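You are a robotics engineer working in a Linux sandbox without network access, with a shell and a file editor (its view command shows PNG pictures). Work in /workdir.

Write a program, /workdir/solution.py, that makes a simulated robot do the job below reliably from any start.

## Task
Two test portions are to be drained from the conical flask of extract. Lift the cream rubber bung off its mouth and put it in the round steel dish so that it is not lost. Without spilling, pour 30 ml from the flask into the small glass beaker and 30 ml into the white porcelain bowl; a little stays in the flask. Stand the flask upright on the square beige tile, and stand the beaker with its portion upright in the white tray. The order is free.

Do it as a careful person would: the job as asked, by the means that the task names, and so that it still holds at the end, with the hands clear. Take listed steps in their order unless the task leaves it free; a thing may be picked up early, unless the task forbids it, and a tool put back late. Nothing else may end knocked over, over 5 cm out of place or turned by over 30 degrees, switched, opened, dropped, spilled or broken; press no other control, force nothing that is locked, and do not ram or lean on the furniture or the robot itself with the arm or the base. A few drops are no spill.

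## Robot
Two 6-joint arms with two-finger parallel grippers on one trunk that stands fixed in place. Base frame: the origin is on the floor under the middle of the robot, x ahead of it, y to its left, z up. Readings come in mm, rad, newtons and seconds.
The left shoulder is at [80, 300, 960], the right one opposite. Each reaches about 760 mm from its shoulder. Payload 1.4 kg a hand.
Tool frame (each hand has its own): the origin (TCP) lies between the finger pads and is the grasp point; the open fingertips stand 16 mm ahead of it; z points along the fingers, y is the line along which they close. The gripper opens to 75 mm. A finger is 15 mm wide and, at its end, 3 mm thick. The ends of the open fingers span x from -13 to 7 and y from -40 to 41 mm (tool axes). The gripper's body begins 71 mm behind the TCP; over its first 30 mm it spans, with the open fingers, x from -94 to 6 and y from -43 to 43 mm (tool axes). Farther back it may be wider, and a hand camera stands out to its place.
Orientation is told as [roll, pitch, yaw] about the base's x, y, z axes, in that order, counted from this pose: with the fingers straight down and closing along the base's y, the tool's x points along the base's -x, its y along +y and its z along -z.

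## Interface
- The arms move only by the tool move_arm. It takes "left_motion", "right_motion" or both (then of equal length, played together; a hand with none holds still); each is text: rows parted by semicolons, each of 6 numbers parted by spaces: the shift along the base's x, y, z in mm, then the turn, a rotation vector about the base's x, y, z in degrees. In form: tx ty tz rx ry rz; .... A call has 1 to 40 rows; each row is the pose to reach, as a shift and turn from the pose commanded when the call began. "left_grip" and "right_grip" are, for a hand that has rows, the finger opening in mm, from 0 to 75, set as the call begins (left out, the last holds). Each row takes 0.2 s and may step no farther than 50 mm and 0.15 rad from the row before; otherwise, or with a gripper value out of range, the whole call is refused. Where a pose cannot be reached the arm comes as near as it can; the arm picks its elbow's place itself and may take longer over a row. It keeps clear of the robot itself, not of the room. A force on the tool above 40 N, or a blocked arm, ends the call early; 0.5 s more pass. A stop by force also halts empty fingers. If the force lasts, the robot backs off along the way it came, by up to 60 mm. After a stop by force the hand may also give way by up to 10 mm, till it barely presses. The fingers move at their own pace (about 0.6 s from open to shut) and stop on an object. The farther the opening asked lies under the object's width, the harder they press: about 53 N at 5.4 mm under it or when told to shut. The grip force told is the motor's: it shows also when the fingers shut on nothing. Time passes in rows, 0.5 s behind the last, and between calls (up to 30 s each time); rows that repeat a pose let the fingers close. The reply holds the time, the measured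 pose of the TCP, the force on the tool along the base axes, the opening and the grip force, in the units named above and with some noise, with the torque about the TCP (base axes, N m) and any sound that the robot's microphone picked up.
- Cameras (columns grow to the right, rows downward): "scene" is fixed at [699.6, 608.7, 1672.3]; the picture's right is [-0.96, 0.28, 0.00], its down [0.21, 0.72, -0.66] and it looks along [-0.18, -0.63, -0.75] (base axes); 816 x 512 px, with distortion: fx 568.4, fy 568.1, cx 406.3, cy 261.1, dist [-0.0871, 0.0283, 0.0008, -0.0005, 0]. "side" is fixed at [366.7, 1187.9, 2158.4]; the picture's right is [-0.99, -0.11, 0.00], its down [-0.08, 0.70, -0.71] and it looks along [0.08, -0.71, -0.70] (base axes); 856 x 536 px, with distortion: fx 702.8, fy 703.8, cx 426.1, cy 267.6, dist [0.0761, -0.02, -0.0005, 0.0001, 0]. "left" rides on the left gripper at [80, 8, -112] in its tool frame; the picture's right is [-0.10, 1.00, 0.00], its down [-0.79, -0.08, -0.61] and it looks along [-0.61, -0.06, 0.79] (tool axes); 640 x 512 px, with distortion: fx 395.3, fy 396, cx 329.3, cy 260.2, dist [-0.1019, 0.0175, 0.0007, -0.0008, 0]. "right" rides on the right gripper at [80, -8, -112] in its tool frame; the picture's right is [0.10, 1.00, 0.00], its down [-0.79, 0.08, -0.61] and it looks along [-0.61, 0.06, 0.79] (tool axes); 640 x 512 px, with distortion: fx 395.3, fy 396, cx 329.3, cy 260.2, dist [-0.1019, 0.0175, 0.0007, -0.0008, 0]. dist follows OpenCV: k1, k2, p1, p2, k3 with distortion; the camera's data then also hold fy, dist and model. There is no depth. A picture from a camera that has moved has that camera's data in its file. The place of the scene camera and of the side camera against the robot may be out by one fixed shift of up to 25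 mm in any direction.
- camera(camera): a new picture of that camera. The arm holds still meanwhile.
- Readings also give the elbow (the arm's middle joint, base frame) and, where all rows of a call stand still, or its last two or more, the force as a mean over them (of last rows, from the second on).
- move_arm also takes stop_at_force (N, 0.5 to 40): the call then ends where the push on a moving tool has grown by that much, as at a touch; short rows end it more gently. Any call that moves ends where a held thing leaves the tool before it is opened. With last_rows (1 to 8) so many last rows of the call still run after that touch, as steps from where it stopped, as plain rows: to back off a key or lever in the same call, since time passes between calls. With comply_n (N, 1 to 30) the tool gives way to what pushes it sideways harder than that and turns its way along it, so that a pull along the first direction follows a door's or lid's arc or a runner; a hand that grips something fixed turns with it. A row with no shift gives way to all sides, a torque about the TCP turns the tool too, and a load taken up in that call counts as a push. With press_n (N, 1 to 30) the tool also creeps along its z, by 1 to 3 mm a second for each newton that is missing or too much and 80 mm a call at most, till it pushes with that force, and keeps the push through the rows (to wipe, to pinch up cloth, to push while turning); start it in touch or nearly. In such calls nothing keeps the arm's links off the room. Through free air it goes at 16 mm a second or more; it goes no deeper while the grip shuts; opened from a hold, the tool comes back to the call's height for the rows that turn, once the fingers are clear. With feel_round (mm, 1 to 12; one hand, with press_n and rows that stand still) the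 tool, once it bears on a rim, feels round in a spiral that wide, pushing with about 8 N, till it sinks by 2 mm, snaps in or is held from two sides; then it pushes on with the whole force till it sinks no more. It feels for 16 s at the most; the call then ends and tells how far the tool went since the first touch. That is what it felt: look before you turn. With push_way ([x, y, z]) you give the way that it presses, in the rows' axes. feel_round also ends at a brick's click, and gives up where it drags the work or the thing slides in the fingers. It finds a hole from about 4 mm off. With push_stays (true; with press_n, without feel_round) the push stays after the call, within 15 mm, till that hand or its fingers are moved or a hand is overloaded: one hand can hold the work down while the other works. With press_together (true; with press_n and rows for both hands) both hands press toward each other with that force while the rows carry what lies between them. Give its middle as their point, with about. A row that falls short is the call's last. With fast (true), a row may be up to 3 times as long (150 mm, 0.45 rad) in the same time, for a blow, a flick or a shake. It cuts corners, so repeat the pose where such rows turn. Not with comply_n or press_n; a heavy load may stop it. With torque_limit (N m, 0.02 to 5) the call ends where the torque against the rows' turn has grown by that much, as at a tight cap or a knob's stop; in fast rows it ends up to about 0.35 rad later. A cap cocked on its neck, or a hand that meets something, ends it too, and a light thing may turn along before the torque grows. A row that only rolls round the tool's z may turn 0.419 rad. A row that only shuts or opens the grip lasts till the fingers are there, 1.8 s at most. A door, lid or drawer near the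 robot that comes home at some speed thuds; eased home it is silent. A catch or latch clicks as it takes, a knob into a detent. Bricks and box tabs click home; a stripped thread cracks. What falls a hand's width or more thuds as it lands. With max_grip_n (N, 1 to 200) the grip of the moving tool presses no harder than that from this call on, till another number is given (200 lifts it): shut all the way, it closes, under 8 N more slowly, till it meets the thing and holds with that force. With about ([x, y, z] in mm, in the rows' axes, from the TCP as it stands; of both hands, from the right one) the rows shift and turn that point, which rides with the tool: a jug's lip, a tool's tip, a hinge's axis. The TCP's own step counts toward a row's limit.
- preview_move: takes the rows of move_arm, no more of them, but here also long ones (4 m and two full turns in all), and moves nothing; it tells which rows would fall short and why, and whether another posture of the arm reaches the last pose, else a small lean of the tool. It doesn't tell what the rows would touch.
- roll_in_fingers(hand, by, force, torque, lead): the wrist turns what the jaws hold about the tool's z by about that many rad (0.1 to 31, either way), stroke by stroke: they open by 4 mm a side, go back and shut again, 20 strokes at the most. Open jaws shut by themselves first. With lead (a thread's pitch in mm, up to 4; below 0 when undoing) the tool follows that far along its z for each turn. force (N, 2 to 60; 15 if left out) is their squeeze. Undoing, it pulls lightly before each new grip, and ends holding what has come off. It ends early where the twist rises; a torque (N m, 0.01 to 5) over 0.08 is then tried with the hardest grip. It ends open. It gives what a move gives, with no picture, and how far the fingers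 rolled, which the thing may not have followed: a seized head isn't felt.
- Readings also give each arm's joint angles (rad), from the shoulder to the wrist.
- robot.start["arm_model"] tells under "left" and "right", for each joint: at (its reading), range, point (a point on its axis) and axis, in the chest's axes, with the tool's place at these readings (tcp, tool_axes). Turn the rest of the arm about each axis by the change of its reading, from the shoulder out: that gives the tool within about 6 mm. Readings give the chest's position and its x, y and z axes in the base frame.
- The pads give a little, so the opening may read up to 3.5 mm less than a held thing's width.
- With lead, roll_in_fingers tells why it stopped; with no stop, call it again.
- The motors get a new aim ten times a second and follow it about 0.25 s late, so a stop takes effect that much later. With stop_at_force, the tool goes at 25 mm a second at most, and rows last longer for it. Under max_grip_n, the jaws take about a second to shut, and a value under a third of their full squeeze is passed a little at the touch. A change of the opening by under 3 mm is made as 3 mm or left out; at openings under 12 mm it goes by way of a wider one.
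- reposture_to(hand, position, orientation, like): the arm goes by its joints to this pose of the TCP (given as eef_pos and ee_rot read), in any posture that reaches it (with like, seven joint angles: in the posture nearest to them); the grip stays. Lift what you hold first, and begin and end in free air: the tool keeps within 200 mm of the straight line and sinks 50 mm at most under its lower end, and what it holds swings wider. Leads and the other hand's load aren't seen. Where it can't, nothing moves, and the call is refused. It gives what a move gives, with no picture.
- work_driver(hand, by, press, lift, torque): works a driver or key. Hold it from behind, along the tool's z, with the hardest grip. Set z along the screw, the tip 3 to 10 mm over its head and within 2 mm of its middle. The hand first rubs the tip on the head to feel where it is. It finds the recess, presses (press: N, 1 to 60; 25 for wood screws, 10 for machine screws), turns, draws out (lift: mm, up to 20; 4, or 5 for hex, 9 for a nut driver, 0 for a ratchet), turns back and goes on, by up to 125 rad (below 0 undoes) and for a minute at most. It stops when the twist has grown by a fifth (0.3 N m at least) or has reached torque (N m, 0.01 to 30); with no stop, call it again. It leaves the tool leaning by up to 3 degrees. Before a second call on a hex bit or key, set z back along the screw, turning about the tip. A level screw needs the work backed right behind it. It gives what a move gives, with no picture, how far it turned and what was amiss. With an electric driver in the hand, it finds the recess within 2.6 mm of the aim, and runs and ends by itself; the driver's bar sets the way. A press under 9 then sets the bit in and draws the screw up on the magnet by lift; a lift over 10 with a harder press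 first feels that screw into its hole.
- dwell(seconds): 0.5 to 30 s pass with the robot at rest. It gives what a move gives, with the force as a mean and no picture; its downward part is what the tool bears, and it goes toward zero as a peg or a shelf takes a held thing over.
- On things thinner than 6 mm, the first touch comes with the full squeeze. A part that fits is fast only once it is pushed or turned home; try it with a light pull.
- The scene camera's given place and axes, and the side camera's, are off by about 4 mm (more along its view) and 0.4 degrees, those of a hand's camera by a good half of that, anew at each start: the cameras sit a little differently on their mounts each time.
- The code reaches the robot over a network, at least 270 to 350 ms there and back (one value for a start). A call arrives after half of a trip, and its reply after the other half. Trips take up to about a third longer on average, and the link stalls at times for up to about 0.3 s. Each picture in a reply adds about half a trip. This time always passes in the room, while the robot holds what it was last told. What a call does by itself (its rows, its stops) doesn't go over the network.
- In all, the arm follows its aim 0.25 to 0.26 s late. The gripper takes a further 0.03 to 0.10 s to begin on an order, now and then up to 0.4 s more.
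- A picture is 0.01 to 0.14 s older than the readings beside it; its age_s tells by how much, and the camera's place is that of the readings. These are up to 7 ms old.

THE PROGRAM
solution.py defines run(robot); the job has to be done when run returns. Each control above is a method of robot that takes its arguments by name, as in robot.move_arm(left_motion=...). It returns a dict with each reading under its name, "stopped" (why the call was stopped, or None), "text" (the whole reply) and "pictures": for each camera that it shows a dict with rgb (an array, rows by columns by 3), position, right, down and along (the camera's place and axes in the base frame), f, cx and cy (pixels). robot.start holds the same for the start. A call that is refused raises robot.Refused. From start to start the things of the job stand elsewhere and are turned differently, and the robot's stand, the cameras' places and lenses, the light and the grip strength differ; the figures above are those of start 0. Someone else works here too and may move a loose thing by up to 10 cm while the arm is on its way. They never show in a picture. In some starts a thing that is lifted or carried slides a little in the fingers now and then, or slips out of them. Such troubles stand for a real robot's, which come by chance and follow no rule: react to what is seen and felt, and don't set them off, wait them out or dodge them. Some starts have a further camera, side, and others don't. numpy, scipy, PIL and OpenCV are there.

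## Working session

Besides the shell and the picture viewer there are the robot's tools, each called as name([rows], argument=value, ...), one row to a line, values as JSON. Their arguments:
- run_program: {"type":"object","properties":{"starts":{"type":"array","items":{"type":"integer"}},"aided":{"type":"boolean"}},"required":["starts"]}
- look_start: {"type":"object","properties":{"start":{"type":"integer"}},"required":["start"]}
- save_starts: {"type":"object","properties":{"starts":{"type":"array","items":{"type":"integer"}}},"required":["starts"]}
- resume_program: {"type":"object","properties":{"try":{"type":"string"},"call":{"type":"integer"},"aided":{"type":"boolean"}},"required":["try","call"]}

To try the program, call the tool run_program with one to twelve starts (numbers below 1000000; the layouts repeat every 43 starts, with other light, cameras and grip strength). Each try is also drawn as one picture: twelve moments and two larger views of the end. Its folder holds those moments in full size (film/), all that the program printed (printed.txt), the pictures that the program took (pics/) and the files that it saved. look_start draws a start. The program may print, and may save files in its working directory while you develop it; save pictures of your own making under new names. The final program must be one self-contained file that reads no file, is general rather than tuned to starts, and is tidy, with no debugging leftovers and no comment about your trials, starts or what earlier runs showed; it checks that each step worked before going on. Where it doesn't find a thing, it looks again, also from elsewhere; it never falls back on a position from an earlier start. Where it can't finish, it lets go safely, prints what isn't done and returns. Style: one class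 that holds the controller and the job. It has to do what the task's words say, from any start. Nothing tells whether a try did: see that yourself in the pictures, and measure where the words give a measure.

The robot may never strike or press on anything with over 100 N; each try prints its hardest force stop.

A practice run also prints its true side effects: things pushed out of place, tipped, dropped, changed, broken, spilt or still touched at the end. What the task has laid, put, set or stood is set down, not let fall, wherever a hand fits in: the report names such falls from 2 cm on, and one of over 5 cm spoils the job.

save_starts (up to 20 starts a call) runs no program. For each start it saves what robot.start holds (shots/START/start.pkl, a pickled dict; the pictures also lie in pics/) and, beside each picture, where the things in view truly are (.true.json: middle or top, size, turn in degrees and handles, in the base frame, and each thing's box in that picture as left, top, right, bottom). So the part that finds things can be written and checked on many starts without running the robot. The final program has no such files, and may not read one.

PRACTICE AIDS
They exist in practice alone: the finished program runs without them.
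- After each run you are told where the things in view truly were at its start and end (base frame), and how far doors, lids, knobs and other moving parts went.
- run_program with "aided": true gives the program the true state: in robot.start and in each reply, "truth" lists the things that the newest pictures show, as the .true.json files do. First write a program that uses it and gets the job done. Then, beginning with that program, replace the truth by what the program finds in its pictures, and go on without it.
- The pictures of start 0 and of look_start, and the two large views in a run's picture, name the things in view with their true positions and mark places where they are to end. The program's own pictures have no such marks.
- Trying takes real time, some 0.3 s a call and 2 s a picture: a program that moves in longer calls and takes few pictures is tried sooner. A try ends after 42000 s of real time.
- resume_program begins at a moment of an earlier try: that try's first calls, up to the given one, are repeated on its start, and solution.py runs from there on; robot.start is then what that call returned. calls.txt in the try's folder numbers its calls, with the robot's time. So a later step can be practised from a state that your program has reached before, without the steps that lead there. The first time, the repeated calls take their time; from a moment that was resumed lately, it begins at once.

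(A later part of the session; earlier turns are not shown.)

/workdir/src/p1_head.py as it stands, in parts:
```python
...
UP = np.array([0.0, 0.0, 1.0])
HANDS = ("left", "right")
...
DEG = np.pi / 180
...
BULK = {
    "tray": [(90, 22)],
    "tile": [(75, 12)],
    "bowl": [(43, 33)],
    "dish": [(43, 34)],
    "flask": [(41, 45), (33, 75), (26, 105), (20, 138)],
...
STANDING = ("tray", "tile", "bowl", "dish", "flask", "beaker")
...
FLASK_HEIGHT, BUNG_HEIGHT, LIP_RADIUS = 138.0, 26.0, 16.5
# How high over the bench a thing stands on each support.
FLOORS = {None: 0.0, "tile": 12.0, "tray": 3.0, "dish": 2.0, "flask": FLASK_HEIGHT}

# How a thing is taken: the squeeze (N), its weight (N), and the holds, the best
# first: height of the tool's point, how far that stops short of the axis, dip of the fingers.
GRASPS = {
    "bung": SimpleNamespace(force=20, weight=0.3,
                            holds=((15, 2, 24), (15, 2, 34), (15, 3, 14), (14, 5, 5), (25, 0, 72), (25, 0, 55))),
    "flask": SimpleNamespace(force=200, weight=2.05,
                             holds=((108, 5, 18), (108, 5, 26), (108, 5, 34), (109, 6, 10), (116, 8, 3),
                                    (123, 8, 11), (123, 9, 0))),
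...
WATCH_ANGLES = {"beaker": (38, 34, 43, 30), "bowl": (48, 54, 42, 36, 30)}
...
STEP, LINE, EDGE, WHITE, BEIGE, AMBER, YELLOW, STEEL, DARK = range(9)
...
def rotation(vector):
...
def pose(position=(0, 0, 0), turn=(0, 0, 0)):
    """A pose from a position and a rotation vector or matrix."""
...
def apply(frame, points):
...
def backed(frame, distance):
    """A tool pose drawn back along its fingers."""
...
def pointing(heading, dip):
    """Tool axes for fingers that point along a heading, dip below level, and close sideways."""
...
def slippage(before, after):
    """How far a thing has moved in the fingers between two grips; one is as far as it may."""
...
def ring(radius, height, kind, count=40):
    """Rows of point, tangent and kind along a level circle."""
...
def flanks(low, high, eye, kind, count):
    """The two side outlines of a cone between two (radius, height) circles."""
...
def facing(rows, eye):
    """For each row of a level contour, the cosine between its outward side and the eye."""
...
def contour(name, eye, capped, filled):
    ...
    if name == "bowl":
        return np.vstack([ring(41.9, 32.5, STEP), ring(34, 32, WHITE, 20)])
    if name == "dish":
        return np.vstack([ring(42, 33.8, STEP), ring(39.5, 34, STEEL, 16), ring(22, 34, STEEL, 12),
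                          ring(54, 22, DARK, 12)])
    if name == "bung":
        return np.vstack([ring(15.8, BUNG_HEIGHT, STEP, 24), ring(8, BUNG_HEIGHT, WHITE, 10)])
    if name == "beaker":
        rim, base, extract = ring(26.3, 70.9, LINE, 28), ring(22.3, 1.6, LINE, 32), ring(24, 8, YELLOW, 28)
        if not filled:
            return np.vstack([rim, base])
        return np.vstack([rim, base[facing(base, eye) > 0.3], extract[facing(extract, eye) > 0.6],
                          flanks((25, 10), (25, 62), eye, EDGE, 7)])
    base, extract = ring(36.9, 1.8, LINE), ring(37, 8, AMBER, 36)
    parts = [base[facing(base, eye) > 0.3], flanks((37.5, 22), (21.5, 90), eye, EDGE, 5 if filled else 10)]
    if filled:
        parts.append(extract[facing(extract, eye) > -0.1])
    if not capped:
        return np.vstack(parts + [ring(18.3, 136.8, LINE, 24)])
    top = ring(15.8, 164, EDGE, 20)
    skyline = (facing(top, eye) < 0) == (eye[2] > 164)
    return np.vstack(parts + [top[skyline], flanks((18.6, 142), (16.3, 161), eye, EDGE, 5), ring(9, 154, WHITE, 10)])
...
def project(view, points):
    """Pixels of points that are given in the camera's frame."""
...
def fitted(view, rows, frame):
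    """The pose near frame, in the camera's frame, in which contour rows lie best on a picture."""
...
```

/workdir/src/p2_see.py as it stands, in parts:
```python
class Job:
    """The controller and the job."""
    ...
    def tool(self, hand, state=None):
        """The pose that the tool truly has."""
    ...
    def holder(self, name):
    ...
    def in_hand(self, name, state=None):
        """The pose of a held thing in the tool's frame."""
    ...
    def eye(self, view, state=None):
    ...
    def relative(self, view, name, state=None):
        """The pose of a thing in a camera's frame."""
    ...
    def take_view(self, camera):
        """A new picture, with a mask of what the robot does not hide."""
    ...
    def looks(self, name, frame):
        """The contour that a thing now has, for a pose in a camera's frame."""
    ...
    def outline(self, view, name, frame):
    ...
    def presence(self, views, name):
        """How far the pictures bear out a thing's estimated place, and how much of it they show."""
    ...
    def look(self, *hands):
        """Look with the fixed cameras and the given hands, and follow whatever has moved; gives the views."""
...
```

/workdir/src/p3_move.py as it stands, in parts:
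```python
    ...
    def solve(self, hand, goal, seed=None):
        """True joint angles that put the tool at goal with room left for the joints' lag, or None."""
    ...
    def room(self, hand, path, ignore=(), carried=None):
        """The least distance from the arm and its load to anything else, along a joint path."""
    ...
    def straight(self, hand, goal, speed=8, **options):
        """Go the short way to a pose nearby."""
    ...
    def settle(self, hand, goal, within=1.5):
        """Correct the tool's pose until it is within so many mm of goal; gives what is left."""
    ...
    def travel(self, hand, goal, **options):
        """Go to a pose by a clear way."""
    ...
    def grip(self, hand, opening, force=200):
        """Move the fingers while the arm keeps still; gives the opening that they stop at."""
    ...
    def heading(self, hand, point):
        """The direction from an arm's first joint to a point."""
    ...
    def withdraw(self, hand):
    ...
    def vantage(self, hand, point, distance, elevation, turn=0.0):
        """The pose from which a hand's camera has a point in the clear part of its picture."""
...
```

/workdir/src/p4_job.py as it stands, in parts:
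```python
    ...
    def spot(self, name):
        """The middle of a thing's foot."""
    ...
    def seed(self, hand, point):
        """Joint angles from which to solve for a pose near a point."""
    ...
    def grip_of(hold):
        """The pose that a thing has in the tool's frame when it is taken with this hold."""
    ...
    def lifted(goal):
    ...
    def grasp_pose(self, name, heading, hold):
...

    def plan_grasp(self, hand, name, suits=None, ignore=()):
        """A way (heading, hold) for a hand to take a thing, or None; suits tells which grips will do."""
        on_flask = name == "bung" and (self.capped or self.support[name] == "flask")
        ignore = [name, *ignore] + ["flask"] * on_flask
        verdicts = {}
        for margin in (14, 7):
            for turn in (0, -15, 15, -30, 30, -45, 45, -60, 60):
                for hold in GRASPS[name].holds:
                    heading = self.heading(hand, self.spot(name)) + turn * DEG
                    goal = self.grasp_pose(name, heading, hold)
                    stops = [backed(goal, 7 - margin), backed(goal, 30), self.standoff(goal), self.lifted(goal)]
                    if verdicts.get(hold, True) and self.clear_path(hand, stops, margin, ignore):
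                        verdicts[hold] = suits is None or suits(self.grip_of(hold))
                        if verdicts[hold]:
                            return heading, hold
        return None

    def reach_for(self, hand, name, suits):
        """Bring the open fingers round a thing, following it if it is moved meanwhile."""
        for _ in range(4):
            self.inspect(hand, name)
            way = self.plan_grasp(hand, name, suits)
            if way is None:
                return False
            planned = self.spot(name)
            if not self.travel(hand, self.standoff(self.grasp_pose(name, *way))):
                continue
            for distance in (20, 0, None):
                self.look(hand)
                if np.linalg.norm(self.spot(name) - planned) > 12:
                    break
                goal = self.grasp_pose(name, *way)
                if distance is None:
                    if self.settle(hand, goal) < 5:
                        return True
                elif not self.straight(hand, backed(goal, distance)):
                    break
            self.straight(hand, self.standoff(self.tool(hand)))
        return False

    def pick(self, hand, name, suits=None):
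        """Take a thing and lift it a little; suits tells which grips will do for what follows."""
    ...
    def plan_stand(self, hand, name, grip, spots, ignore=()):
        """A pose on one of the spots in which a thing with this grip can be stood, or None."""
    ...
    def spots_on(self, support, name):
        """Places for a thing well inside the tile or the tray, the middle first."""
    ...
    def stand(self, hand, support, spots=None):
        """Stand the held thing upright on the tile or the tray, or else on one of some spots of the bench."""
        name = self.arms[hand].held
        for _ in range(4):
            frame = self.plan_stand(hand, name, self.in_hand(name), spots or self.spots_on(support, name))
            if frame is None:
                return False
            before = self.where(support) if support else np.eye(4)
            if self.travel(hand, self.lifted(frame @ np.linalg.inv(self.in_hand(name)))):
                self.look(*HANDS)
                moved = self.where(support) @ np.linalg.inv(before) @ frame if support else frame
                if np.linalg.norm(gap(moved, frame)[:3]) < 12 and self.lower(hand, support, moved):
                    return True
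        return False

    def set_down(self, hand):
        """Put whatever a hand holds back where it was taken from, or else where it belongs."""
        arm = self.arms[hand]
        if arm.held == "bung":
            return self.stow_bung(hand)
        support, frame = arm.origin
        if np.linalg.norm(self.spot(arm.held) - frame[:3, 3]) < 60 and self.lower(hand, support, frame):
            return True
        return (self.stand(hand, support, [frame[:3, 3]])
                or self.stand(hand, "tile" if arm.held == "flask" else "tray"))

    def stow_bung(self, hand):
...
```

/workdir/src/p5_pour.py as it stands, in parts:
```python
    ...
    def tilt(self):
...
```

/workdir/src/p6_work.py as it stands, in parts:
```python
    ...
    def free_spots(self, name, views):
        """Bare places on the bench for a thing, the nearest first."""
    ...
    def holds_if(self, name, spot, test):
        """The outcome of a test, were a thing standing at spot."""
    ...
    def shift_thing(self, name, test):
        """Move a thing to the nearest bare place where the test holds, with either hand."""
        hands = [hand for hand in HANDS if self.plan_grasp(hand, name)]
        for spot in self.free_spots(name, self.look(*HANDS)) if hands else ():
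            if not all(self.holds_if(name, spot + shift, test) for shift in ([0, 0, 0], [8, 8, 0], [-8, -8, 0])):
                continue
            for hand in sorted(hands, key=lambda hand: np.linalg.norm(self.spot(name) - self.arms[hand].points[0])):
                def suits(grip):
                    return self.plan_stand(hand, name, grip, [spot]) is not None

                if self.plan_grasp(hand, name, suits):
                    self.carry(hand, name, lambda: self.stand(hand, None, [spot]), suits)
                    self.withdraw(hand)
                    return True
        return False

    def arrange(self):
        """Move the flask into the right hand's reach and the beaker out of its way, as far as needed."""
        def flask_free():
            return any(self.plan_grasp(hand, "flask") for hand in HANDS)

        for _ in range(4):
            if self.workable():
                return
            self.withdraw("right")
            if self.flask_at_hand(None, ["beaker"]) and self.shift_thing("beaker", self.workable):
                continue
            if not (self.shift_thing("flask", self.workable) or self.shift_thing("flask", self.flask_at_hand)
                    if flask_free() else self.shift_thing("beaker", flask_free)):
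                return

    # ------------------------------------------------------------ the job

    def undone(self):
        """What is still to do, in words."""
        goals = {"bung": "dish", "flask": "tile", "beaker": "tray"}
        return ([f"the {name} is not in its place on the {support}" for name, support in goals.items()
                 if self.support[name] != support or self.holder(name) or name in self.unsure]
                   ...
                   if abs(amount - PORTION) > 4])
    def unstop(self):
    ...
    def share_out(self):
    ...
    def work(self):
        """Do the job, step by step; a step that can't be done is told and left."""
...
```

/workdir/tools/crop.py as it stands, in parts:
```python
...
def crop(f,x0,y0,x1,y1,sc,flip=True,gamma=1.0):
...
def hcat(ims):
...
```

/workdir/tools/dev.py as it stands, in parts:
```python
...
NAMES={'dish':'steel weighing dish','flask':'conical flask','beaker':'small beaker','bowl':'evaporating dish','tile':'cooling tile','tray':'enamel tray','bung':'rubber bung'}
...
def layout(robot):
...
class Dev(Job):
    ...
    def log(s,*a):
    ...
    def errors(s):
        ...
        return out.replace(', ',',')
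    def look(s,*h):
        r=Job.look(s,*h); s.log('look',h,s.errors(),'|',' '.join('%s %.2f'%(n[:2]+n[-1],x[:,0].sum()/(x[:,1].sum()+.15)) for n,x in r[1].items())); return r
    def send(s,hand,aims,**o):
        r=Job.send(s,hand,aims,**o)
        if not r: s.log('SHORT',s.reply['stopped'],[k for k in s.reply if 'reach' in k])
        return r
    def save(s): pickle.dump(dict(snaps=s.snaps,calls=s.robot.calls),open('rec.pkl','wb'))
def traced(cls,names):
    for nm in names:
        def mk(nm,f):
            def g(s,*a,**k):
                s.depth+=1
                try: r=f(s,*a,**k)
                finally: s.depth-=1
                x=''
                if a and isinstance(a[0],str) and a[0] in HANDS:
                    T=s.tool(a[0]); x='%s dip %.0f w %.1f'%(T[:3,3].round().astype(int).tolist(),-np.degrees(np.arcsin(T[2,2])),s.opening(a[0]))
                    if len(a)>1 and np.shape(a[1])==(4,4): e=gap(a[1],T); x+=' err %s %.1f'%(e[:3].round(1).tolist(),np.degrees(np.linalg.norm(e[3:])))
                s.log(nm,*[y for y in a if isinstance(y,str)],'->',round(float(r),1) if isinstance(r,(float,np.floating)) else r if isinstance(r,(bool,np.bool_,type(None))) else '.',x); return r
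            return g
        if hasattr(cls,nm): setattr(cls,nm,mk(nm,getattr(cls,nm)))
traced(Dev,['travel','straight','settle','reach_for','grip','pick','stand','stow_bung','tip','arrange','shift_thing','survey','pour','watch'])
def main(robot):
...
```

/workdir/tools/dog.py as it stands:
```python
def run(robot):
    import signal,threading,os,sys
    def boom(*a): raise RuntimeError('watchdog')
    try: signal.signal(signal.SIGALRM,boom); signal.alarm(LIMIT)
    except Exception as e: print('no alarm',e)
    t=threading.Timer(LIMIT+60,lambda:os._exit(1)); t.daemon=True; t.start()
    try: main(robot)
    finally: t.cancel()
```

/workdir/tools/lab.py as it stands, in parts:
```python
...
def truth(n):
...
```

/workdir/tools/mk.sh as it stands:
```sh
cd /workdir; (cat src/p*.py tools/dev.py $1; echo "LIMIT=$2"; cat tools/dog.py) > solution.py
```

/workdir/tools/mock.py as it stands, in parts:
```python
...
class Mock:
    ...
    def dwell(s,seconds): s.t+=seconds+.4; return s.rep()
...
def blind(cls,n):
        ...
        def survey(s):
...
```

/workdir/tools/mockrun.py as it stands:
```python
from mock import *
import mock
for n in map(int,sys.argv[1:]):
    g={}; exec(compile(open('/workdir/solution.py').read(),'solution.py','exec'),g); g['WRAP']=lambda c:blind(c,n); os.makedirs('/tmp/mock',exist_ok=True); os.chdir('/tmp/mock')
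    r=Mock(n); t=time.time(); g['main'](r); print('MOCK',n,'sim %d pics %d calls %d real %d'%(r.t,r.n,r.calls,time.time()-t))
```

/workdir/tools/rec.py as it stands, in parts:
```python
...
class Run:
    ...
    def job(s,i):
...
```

```bash
cd /workdir; export OMP_NUM_THREADS=1 OPENBLAS_NUM_THREADS=1; cd tools; cat > v13.py <<'E'
from v2 import *
R=Run('010_start15'); out=[]
for i in (162,168,171,178):
    j=R.job(i); j.portions=dict(bowl=0,beaker=30); j.support={k:None for k in BULK}; v=j.take_view('left'); F=j.relative(v,'beaker')
    if i==162: F=fitted(v,j.looks('beaker',F),F)
    c=project(v,apply(F,UP*36)); s=v.focal[0]/apply(F,UP*36)[2]; sc=5.2; h=np.array([31,46])*s
    M=np.array([[sc/s,0,(h[0]-c[0])*sc/s],[0,sc/s,(h[1]-c[1])*sc/s]]); im=crop(cv2.warpAffine(v.rgb[...,::-1],M,(322,478),flags=cv2.INTER_CUBIC),0,0,999,999,1,False,.7)
    P,N,K=j.outline(v,'beaker',F); p=project(v,P)@M[:,:2].T+M[:,2]
    for q,k in zip(p,K): cv2.circle(im,(int(q[0]),int(q[1])),2,(0,0,255) if k<3 else (0,255,0),-1)
    out.append(im[::-1,::-1].copy())
cv2.imwrite('/workdir/view/a.png',hcat(out))
E
python v13.py
```

```text
(no output)
```

View /workdir/view/a.png

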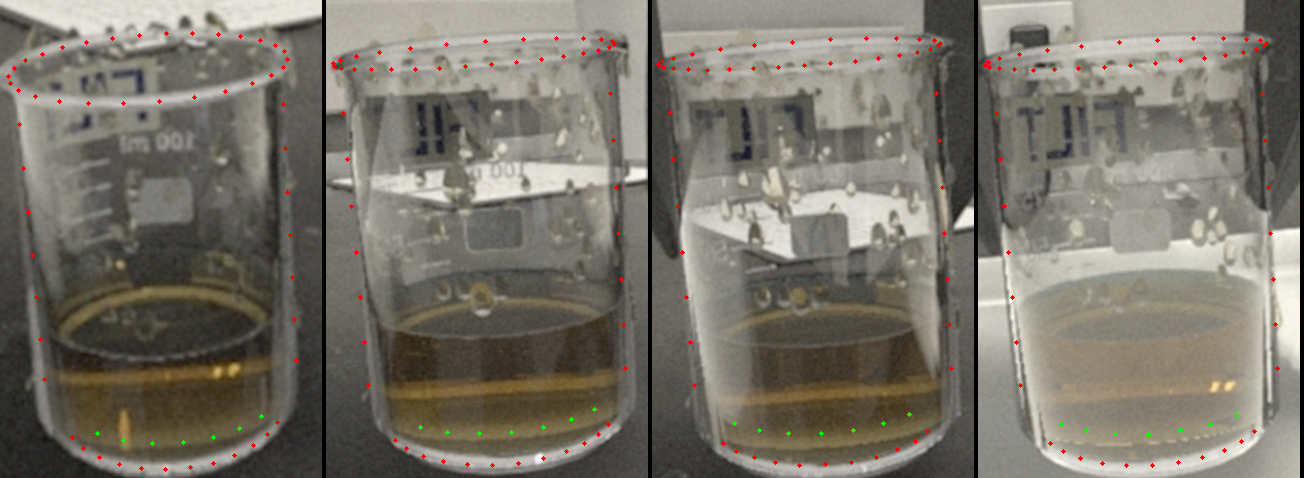

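```bash
cd /workdir; export OMP_NUM_THREADS=1 OPENBLAS_NUM_THREADS=1; python - <<'E'
p='src/p1_head.py'; s=open(p).read()
a=s.index('''        rim, base, extract = ring(26.3'''); b=s.index('''    base, extract = ring(36.9''')
s=s[:a]+'''        rim, base, extract = ring(26.3, 70.9, LINE, 28), ring(22.5, 1.5, LINE, 32), ring(24, 8, YELLOW, 28)
        parts = [rim, base[facing(base, eye) > 0.3], extract[facing(extract, eye) > 0.6]] if filled else [rim, base]
        if filled or np.hypot(*eye[:2]) < 170:
            parts.append(flanks((25.8, 10), (25.8, 62), eye, EDGE, 7))
        return np.vstack(parts)
'''+s[b:]
open(p,'w').write(s)
E
cd tools; cat > m3.py <<'E'
from mock import *
n=int(sys.argv[1]); r=Mock(n); j=blind(Job,n)(r); j.survey(); print({k:j.spot(k)[:2].round().tolist() for k in STANDING})
for h in HANDS:
    print(h,j.plan_grasp(h,'flask'))
    for hold in GRASPS['flask'].holds:
        o=[]
        for turn in (-30,-15,0,15,30):
            G=j.grasp_pose('flask',j.heading(h,j.spot('flask'))+turn*DEG,hold); q=j.solve(h,G,j.seed(h,G[:3,3])); q2=j.solve(h,j.lifted(G),j.seed(h,G[:3,3]))
            o.append('--' if q is None else '%.0f%s/e%.2f'%(j.room(h,[q],['arm','flask']),'' if q2 is not None else '!',q[2]))
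        print('  ',hold,o)
V=[]; S=j.free_spots('flask',V); print(len(S),[(s[:2].tolist(),j.holds_if('flask',s,j.flask_at_hand),[j.plan_stand(h,'flask',j.grip_of((123,8,11)),[s]) is not None for h in HANDS]) for s in S[:14]])
E
python m3.py 13
```

```text
{'tray': [700.0, 270.0], 'tile': [717.0, -139.0], 'bowl': [639.0, 31.0], 'dish': [532.0, -193.0], 'flask': [773.0, 13.0], 'beaker': [558.0, 114.0]}
left None
   (108, 5, 18) ['--', '--', '--', '--', '--']
   (108, 5, 26) ['--', '--', '--', '--', '--']
   (108, 5, 34) ['--', '--', '--', '--', '--']
   (109, 6, 10) ['--', '--', '--', '--', '--']
   (116, 8, 3) ['--', '1/e0.54', '-15/e0.69', '-15/e0.54', '--']
   (123, 8, 11) ['--', '--', '--', '--', '--']
   (123, 9, 0) ['--', '1/e0.62', '-15/e0.75', '-15/e0.62', '--']
right None
   (108, 5, 18) ['--', '--', '--', '--', '--']
   (108, 5, 26) ['--', '--', '--', '--', '--']
   (108, 5, 34) ['--', '--', '--', '--', '--']
   (109, 6, 10) ['--', '--', '--', '--', '--']
   (116, 8, 3) ['--', '--', '5/e0.47', '--', '--']
   (123, 8, 11) ['--', '--', '--', '--', '--']
   (123, 9, 0) ['--', '--', '5/e0.57', '--', '--']
12 [([755.0, 60.0], False, [True, False]), ([755.0, 85.0], False, [True, False]), ([755.0, 110.0], False, [True, False]), ([730.0, 110.0], False, [True, False]), ([580.0, -65.0], True, [True, True]), ([580.0, -90.0], True, [True, True]), ([555.0, -40.0], True, [True, True]), ([555.0, -65.0], True, [True, True]), ([530.0, 10.0], True, [True, True]), ([530.0, -15.0], True, [True, True]), ([530.0, -40.0], True, [True, True]), ([530.0, -65.0], True, [True, True])]
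```

```bash
cd /workdir; export OMP_NUM_THREADS=1 OPENBLAS_NUM_THREADS=1; python - <<'E'
def sub(s,a,b):
    assert s.count(a)==1,(a,s.count(a))
    return s.replace(a,b)
p='src/p4_job.py'; s=open(p).read()
s=sub(s,'''    def plan_grasp(self, hand, name, suits=None, ignore=()):''','''    def plan_grasp(self, hand, name, suits=None, ignore=(), least=7):''')
s=sub(s,'''        for margin in (14, 7):
            for turn in (0, -15, 15, -30, 30, -45, 45, -60, 60):
''','''        for margin in sorted({14, 7, least}, reverse=True):
            for turn in (0, -15, 15, -30, 30, -45, 45, -60, 60) if margin >= 7 else (0, -5, 5, -10, 10, -20, 20, -30, 30):
''')
s=sub(s,"stops = [backed(goal, 7 - margin),","stops = [backed(goal, min(7 - margin, 0)),")
s=sub(s,"way = self.plan_grasp(hand, name, suits)","way = self.plan_grasp(hand, name, suits, least=2)")
s=sub(s,'''        return (self.stand(hand, support, [frame[:3, 3]])
                or self.stand(hand, "tile" if arm.held == "flask" else "tray"))
''','''        return (self.stand(hand, support, [frame[:3, 3]]) or self.stand(hand, GOALS[arm.held])
                or self.stand(hand, None, self.free_spots(arm.held, self.look(*HANDS))))
''')
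s=sub(s,'''            frame = self.plan_stand(hand, name, self.in_hand(name), spots or self.spots_on(support, name))
''','''            frame = self.plan_stand(hand, name, self.in_hand(name), self.spots_on(support, name) if spots is None else spots)
''')
open(p,'w').write(s)
p='src/p1_head.py'; s=open(p).read()
s=sub(s,'''FLOORS = {None: 0.0, "tile": 12.0, "tray": 3.0, "dish": 2.0, "flask": FLASK_HEIGHT}
''','''FLOORS = {None: 0.0, "tile": 12.0, "tray": 3.0, "dish": 2.0, "flask": FLASK_HEIGHT}
GOALS = {"bung": "dish", "flask": "tile", "beaker": "tray"}
''')
open(p,'w').write(s)
p='src/p6_work.py'; s=open(p).read()
s=sub(s,'''        goals = {"bung": "dish", "flask": "tile", "beaker": "tray"}
''','')
s=sub(s,"goals.items()","GOALS.items()")
s=sub(s,"hands = [hand for hand in HANDS if self.plan_grasp(hand, name)]","hands = ([hand for hand in HANDS if self.plan_grasp(hand, name)]\n                 or [hand for hand in HANDS if self.plan_grasp(hand, name, least=3)])")
s=sub(s,"if self.plan_grasp(hand, name, suits):","if self.plan_grasp(hand, name, suits, least=3):")
a=s.index("            if not (self.shift_thing(\"flask\", self.workable)"); b=s.index("    # ------------------------------------------------------------ the job")
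s=s[:a]+'''            if not flask_free() and self.shift_thing("beaker", flask_free):
                continue
            if not (self.shift_thing("flask", self.workable) or self.shift_thing("flask", self.flask_at_hand)):
                return

'''+s[b:]
open(p,'w').write(s)
E
cd tools; (timeout 550 python m1.py 13 12 2 > /tmp/m_a.txt 2>&1 & timeout 550 python m1.py 25 38 35 > /tmp/m_b.txt 2>&1; wait); cat /tmp/m_a.txt /tmp/m_b.txt
```

```text
13 Lfl>[585, -68] arr28s Rbu>dish arr0s bo(70,20,29|d349 e41 f0.19) be(60,20,22|d349 e38 f0.09) Rfl>tile Lbe>tray done  sim 280 real 35
12 Rfl>[735, 12] arr5s Rbu>dish arr0s bo(60,40,22|d350 e47 f0.09) be(60,20,22|d349 e37 f0.09) Rfl>tile Lbe>tray done  sim 281 real 9
 2 arr1s Rbu>dish arr1s bo(60,40,22|d349 e47 f0.09) be(60,20,22|d299 e38 f0.04) Rfl>tile Lbe>tray done  sim 237 real 6
25 Lbe>[705, 60] Lfl>[735, -42] arr23s Rbu>dish arr1s bo(60,20,22|d349 e48 f0.09) be(70,20,22|d349 e33 f0.14) Rfl>tile Lbe>tray done  sim 334 real 31
38 Lfl>[732, 59] arr6s Rbu>dish arr1s bo(60,40,22|d349 e47 f0.09) be(70,20,22|d349 e38 f0.09) Rfl>tile Lbe>tray done  sim 277 real 11
35 Lfl>[732, 9] arr11s Rbu>dish arr1s bo(60,40,22|d349 e41 f0.19) be(70,20,22|d419 e37 f0.16) Rfl>tile Lbe>tray done  sim 281 real 18
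```

```bash
cd /workdir; export OMP_NUM_THREADS=1 OPENBLAS_NUM_THREADS=1; python - <<'E'
p='tools/dev.py'; s=open(p).read()
a=s.index("    def look(s,*h):"); b=s.index("    def send(")
s=s[:a]+'''    def look(s,*h):
        V=Job.look(s,*h); held=[(x,a) for x,a in s.arms.items() if a.held]
        s.log('look',''.join(x[0] for x in h),s.errors(),'|',' '.join('%s %.2f'%(n[:2]+n[-1],s.presence(V,n)[0]) for n in s.anchor),*['slip %.1f'%slippage(a.grip,s.in_hand(a.held)) for x,a in held]); return V
    def gauge(s,v,wait):
        global volume
        old=volume; got=[]
        def spy(a,b): got.append(old(a,b)); return got[-1]
        volume=spy; s.tag='gauge %s %.1f'%(v,s.tilt()/DEG); k=len(s.snaps)
        try: r=super().gauge(v,wait)
        finally: volume=old; s.tag=''
        s.log('GAUGE',v,'tilt %.1f/%s'%(s.tilt()/DEG if s.holder('flask') else 0,s.robot.truth.get(NAMES['flask'],{}).get('tilt')),np.round(got,1).tolist(),'snap',k); return r
    def attempt(s,step):
        def g():
            try: step()
            except InterruptedError as e: s.log('TROUBLE',e); raise
        Job.attempt(g)
'''+s[b:]
s=s.replace("['travel','straight','settle','reach_for','grip','pick','stand','stow_bung','tip','arrange','shift_thing','survey','pour','watch']","['travel','straight','settle','reach_for','grip','pick','stand','lower','set_down','locate','stow_bung','tip','arrange','shift_thing','survey','pour','take_position','carry']")
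s=s.replace("s.log(nm,*[y","if nm=='take_position' and r: x=str(r)[9:].replace('np.float64','')\n                s.log(nm,*[y")
open(p,'w').write(s)
E
cat > tools/x_job.py <<'E'
DUMP={0:'beaker',18:'beaker',5:'beaker',1:'bowl',15:'bowl',8:'bowl'}
def script(j):
    n=layout(j.robot); j.log('layout',n); d=DUMP.get(n)
    if not d: return j.work()
    j.survey(); j.unstop(); j.share_out(); j.withdraw('right'); j.log(j.portions)
    if any(j.travel('left',j.vantage('left',j.spot(d)+UP*17,x,WATCH_ANGLES[d][0]*DEG)) for x in (260,300,360)): j.look('left'); j.gauge(d,1)
    if d=='beaker':
        assert j.pick('left','beaker'); T=j.tool('left'); h=j.heading('left',T[:3,3]); p=T[:3,3]+UP*55; ax=rotation(UP*h)[:,0]
        assert j.straight('left',pose(p,T[:3,:3])); j.arms['left'].held=None
        for a in (-35,-70,-100,-112): j.straight('left',pose(p,rotation(ax*a*DEG)@T[:3,:3]))
    else:
        c=j.spot('bowl'); h=j.heading('left',c); Rz=rotation(UP*h); ax=Rz[:,0]; A=rotation(ax*-22*DEG)@pointing(h,80*DEG); G=pose(c+Rz[:,1]*38.5+UP*27,A)
        j.grip('left',26); assert j.travel('left',backed(G,70)); j.look('left'); j.straight('left',G); j.settle('left',G); j.grip('left',0)
        p=G[:3,3]+UP*105; j.straight('left',pose(p,A))
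        for a in (30,55,75,88): j.straight('left',pose(p,rotation(ax*a*DEG)@A))
    j.robot.dwell(seconds=3); j.tag='dump'
    for c in j.fixed+list(HANDS): j.take_view(c)
E
bash tools/mk.sh tools/x_job.py 4200; cd tools; python - <<'E'
p='mockrun.py'; s=open(p).read()
s=s.replace("g['WRAP']=lambda c:blind(c,n)","mock.ASTIR=g['ASTIR']; g['WRAP']=lambda c:blind(c,n)")
open(p,'w').write(s)
E
for n in 0 18 5 1 15 8; do timeout 200 python mockrun.py $n | tail -4; tail -6 /tmp/mock/log.txt | grep -c "straight left -> True"; done
```

```text
MOCK 0 sim 237 pics 114 calls 68 real 5
4
MOCK 18 sim 229 pics 114 calls 68 real 4
3
MOCK 5 sim 235 pics 114 calls 69 real 10
4
                              ~~~~~~~~^^^^^^^^^^^^^^^^^^^^^
AssertionError

MOCK 1 sim 195 pics 95 calls 59 real 3
0
                              ~~~~~~~~^^^^^^^^^^^^^^^^^^^^^
AssertionError

MOCK 15 sim 197 pics 95 calls 59 real 3
0
                              ~~~~~~~~^^^^^^^^^^^^^^^^^^^^^
AssertionError

MOCK 8 sim 195 pics 95 calls 59 real 5
0
```

```bash
cd /workdir; ls; ls src tools; wc -l src/*; cat tools/x_job.py; cat tools/mk.sh
```

```text
pics
runs
shots
solution.py
src
start0
tools
view
src:
p1_head.py
p2_see.py
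p3_move.py
p4_job.py
p5_pour.py
p6_work.py

tools:
cal1.py
cal2.py
cal3.py
cal_finger.py
crop.py
dev.py
dog.py
e_cal.py
e_grasp.py
exp2.py
exp3.py
exp_base.py
fit0.py
k1.py
kin.py
lab.py
lay.py
lg.sh
list.py
m1.py
m2.py
m3.py
mk.sh
mock.py
mock0.py
mockrun.py
mont.py
rec.py
replay.py
t_search.py
t_show.py
v1.py
v10.py
v11.py
v12.py
v13.py
v2.py
v3.py
v4.py
v5.py
v6.py
v7.py
v8.py
v9.py
vis0.py
x_job.py
x_pour1.py
x_pour2.py
  526 src/p1_head.py
  368 src/p2_see.py
  197 src/p3_move.py
  258 src/p4_job.py
  166 src/p5_pour.py
  129 src/p6_work.py
 1644 total
DUMP={0:'beaker',18:'beaker',5:'beaker',1:'bowl',15:'bowl',8:'bowl'}
def script(j):
    n=layout(j.robot); j.log('layout',n); d=DUMP.get(n)
    if not d: return j.work()
    j.survey(); j.unstop(); j.share_out(); j.withdraw('right'); j.log(j.portions)
    if any(j.travel('left',j.vantage('left',j.spot(d)+UP*17,x,WATCH_ANGLES[d][0]*DEG)) for x in (260,300,360)): j.look('left'); j.gauge(d,1)
    if d=='beaker':
        assert j.pick('left','beaker'); T=j.tool('left'); h=j.heading('left',T[:3,3]); p=T[:3,3]+UP*55; ax=rotation(UP*h)[:,0]
        assert j.straight('left',pose(p,T[:3,:3])); j.arms['left'].held=None
        for a in (-35,-70,-100,-112): j.straight('left',pose(p,rotation(ax*a*DEG)@T[:3,:3]))
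    else:
        c=j.spot('bowl'); h=j.heading('left',c); Rz=rotation(UP*h); ax=Rz[:,0]; A=rotation(ax*-22*DEG)@pointing(h,80*DEG); G=pose(c+Rz[:,1]*38.5+UP*27,A)
        j.grip('left',26); assert j.travel('left',backed(G,70)); j.look('left'); j.straight('left',G); j.settle('left',G); j.grip('left',0)
        p=G[:3,3]+UP*105; j.straight('left',pose(p,A))
        for a in (30,55,75,88): j.straight('left',pose(p,rotation(ax*a*DEG)@A))
    j.robot.dwell(seconds=3); j.tag='dump'
    for c in j.fixed+list(HANDS): j.take_view(c)
cd /workdir; (cat src/p*.py tools/dev.py $1; echo "LIMIT=$2"; cat tools/dog.py) > solution.py
```

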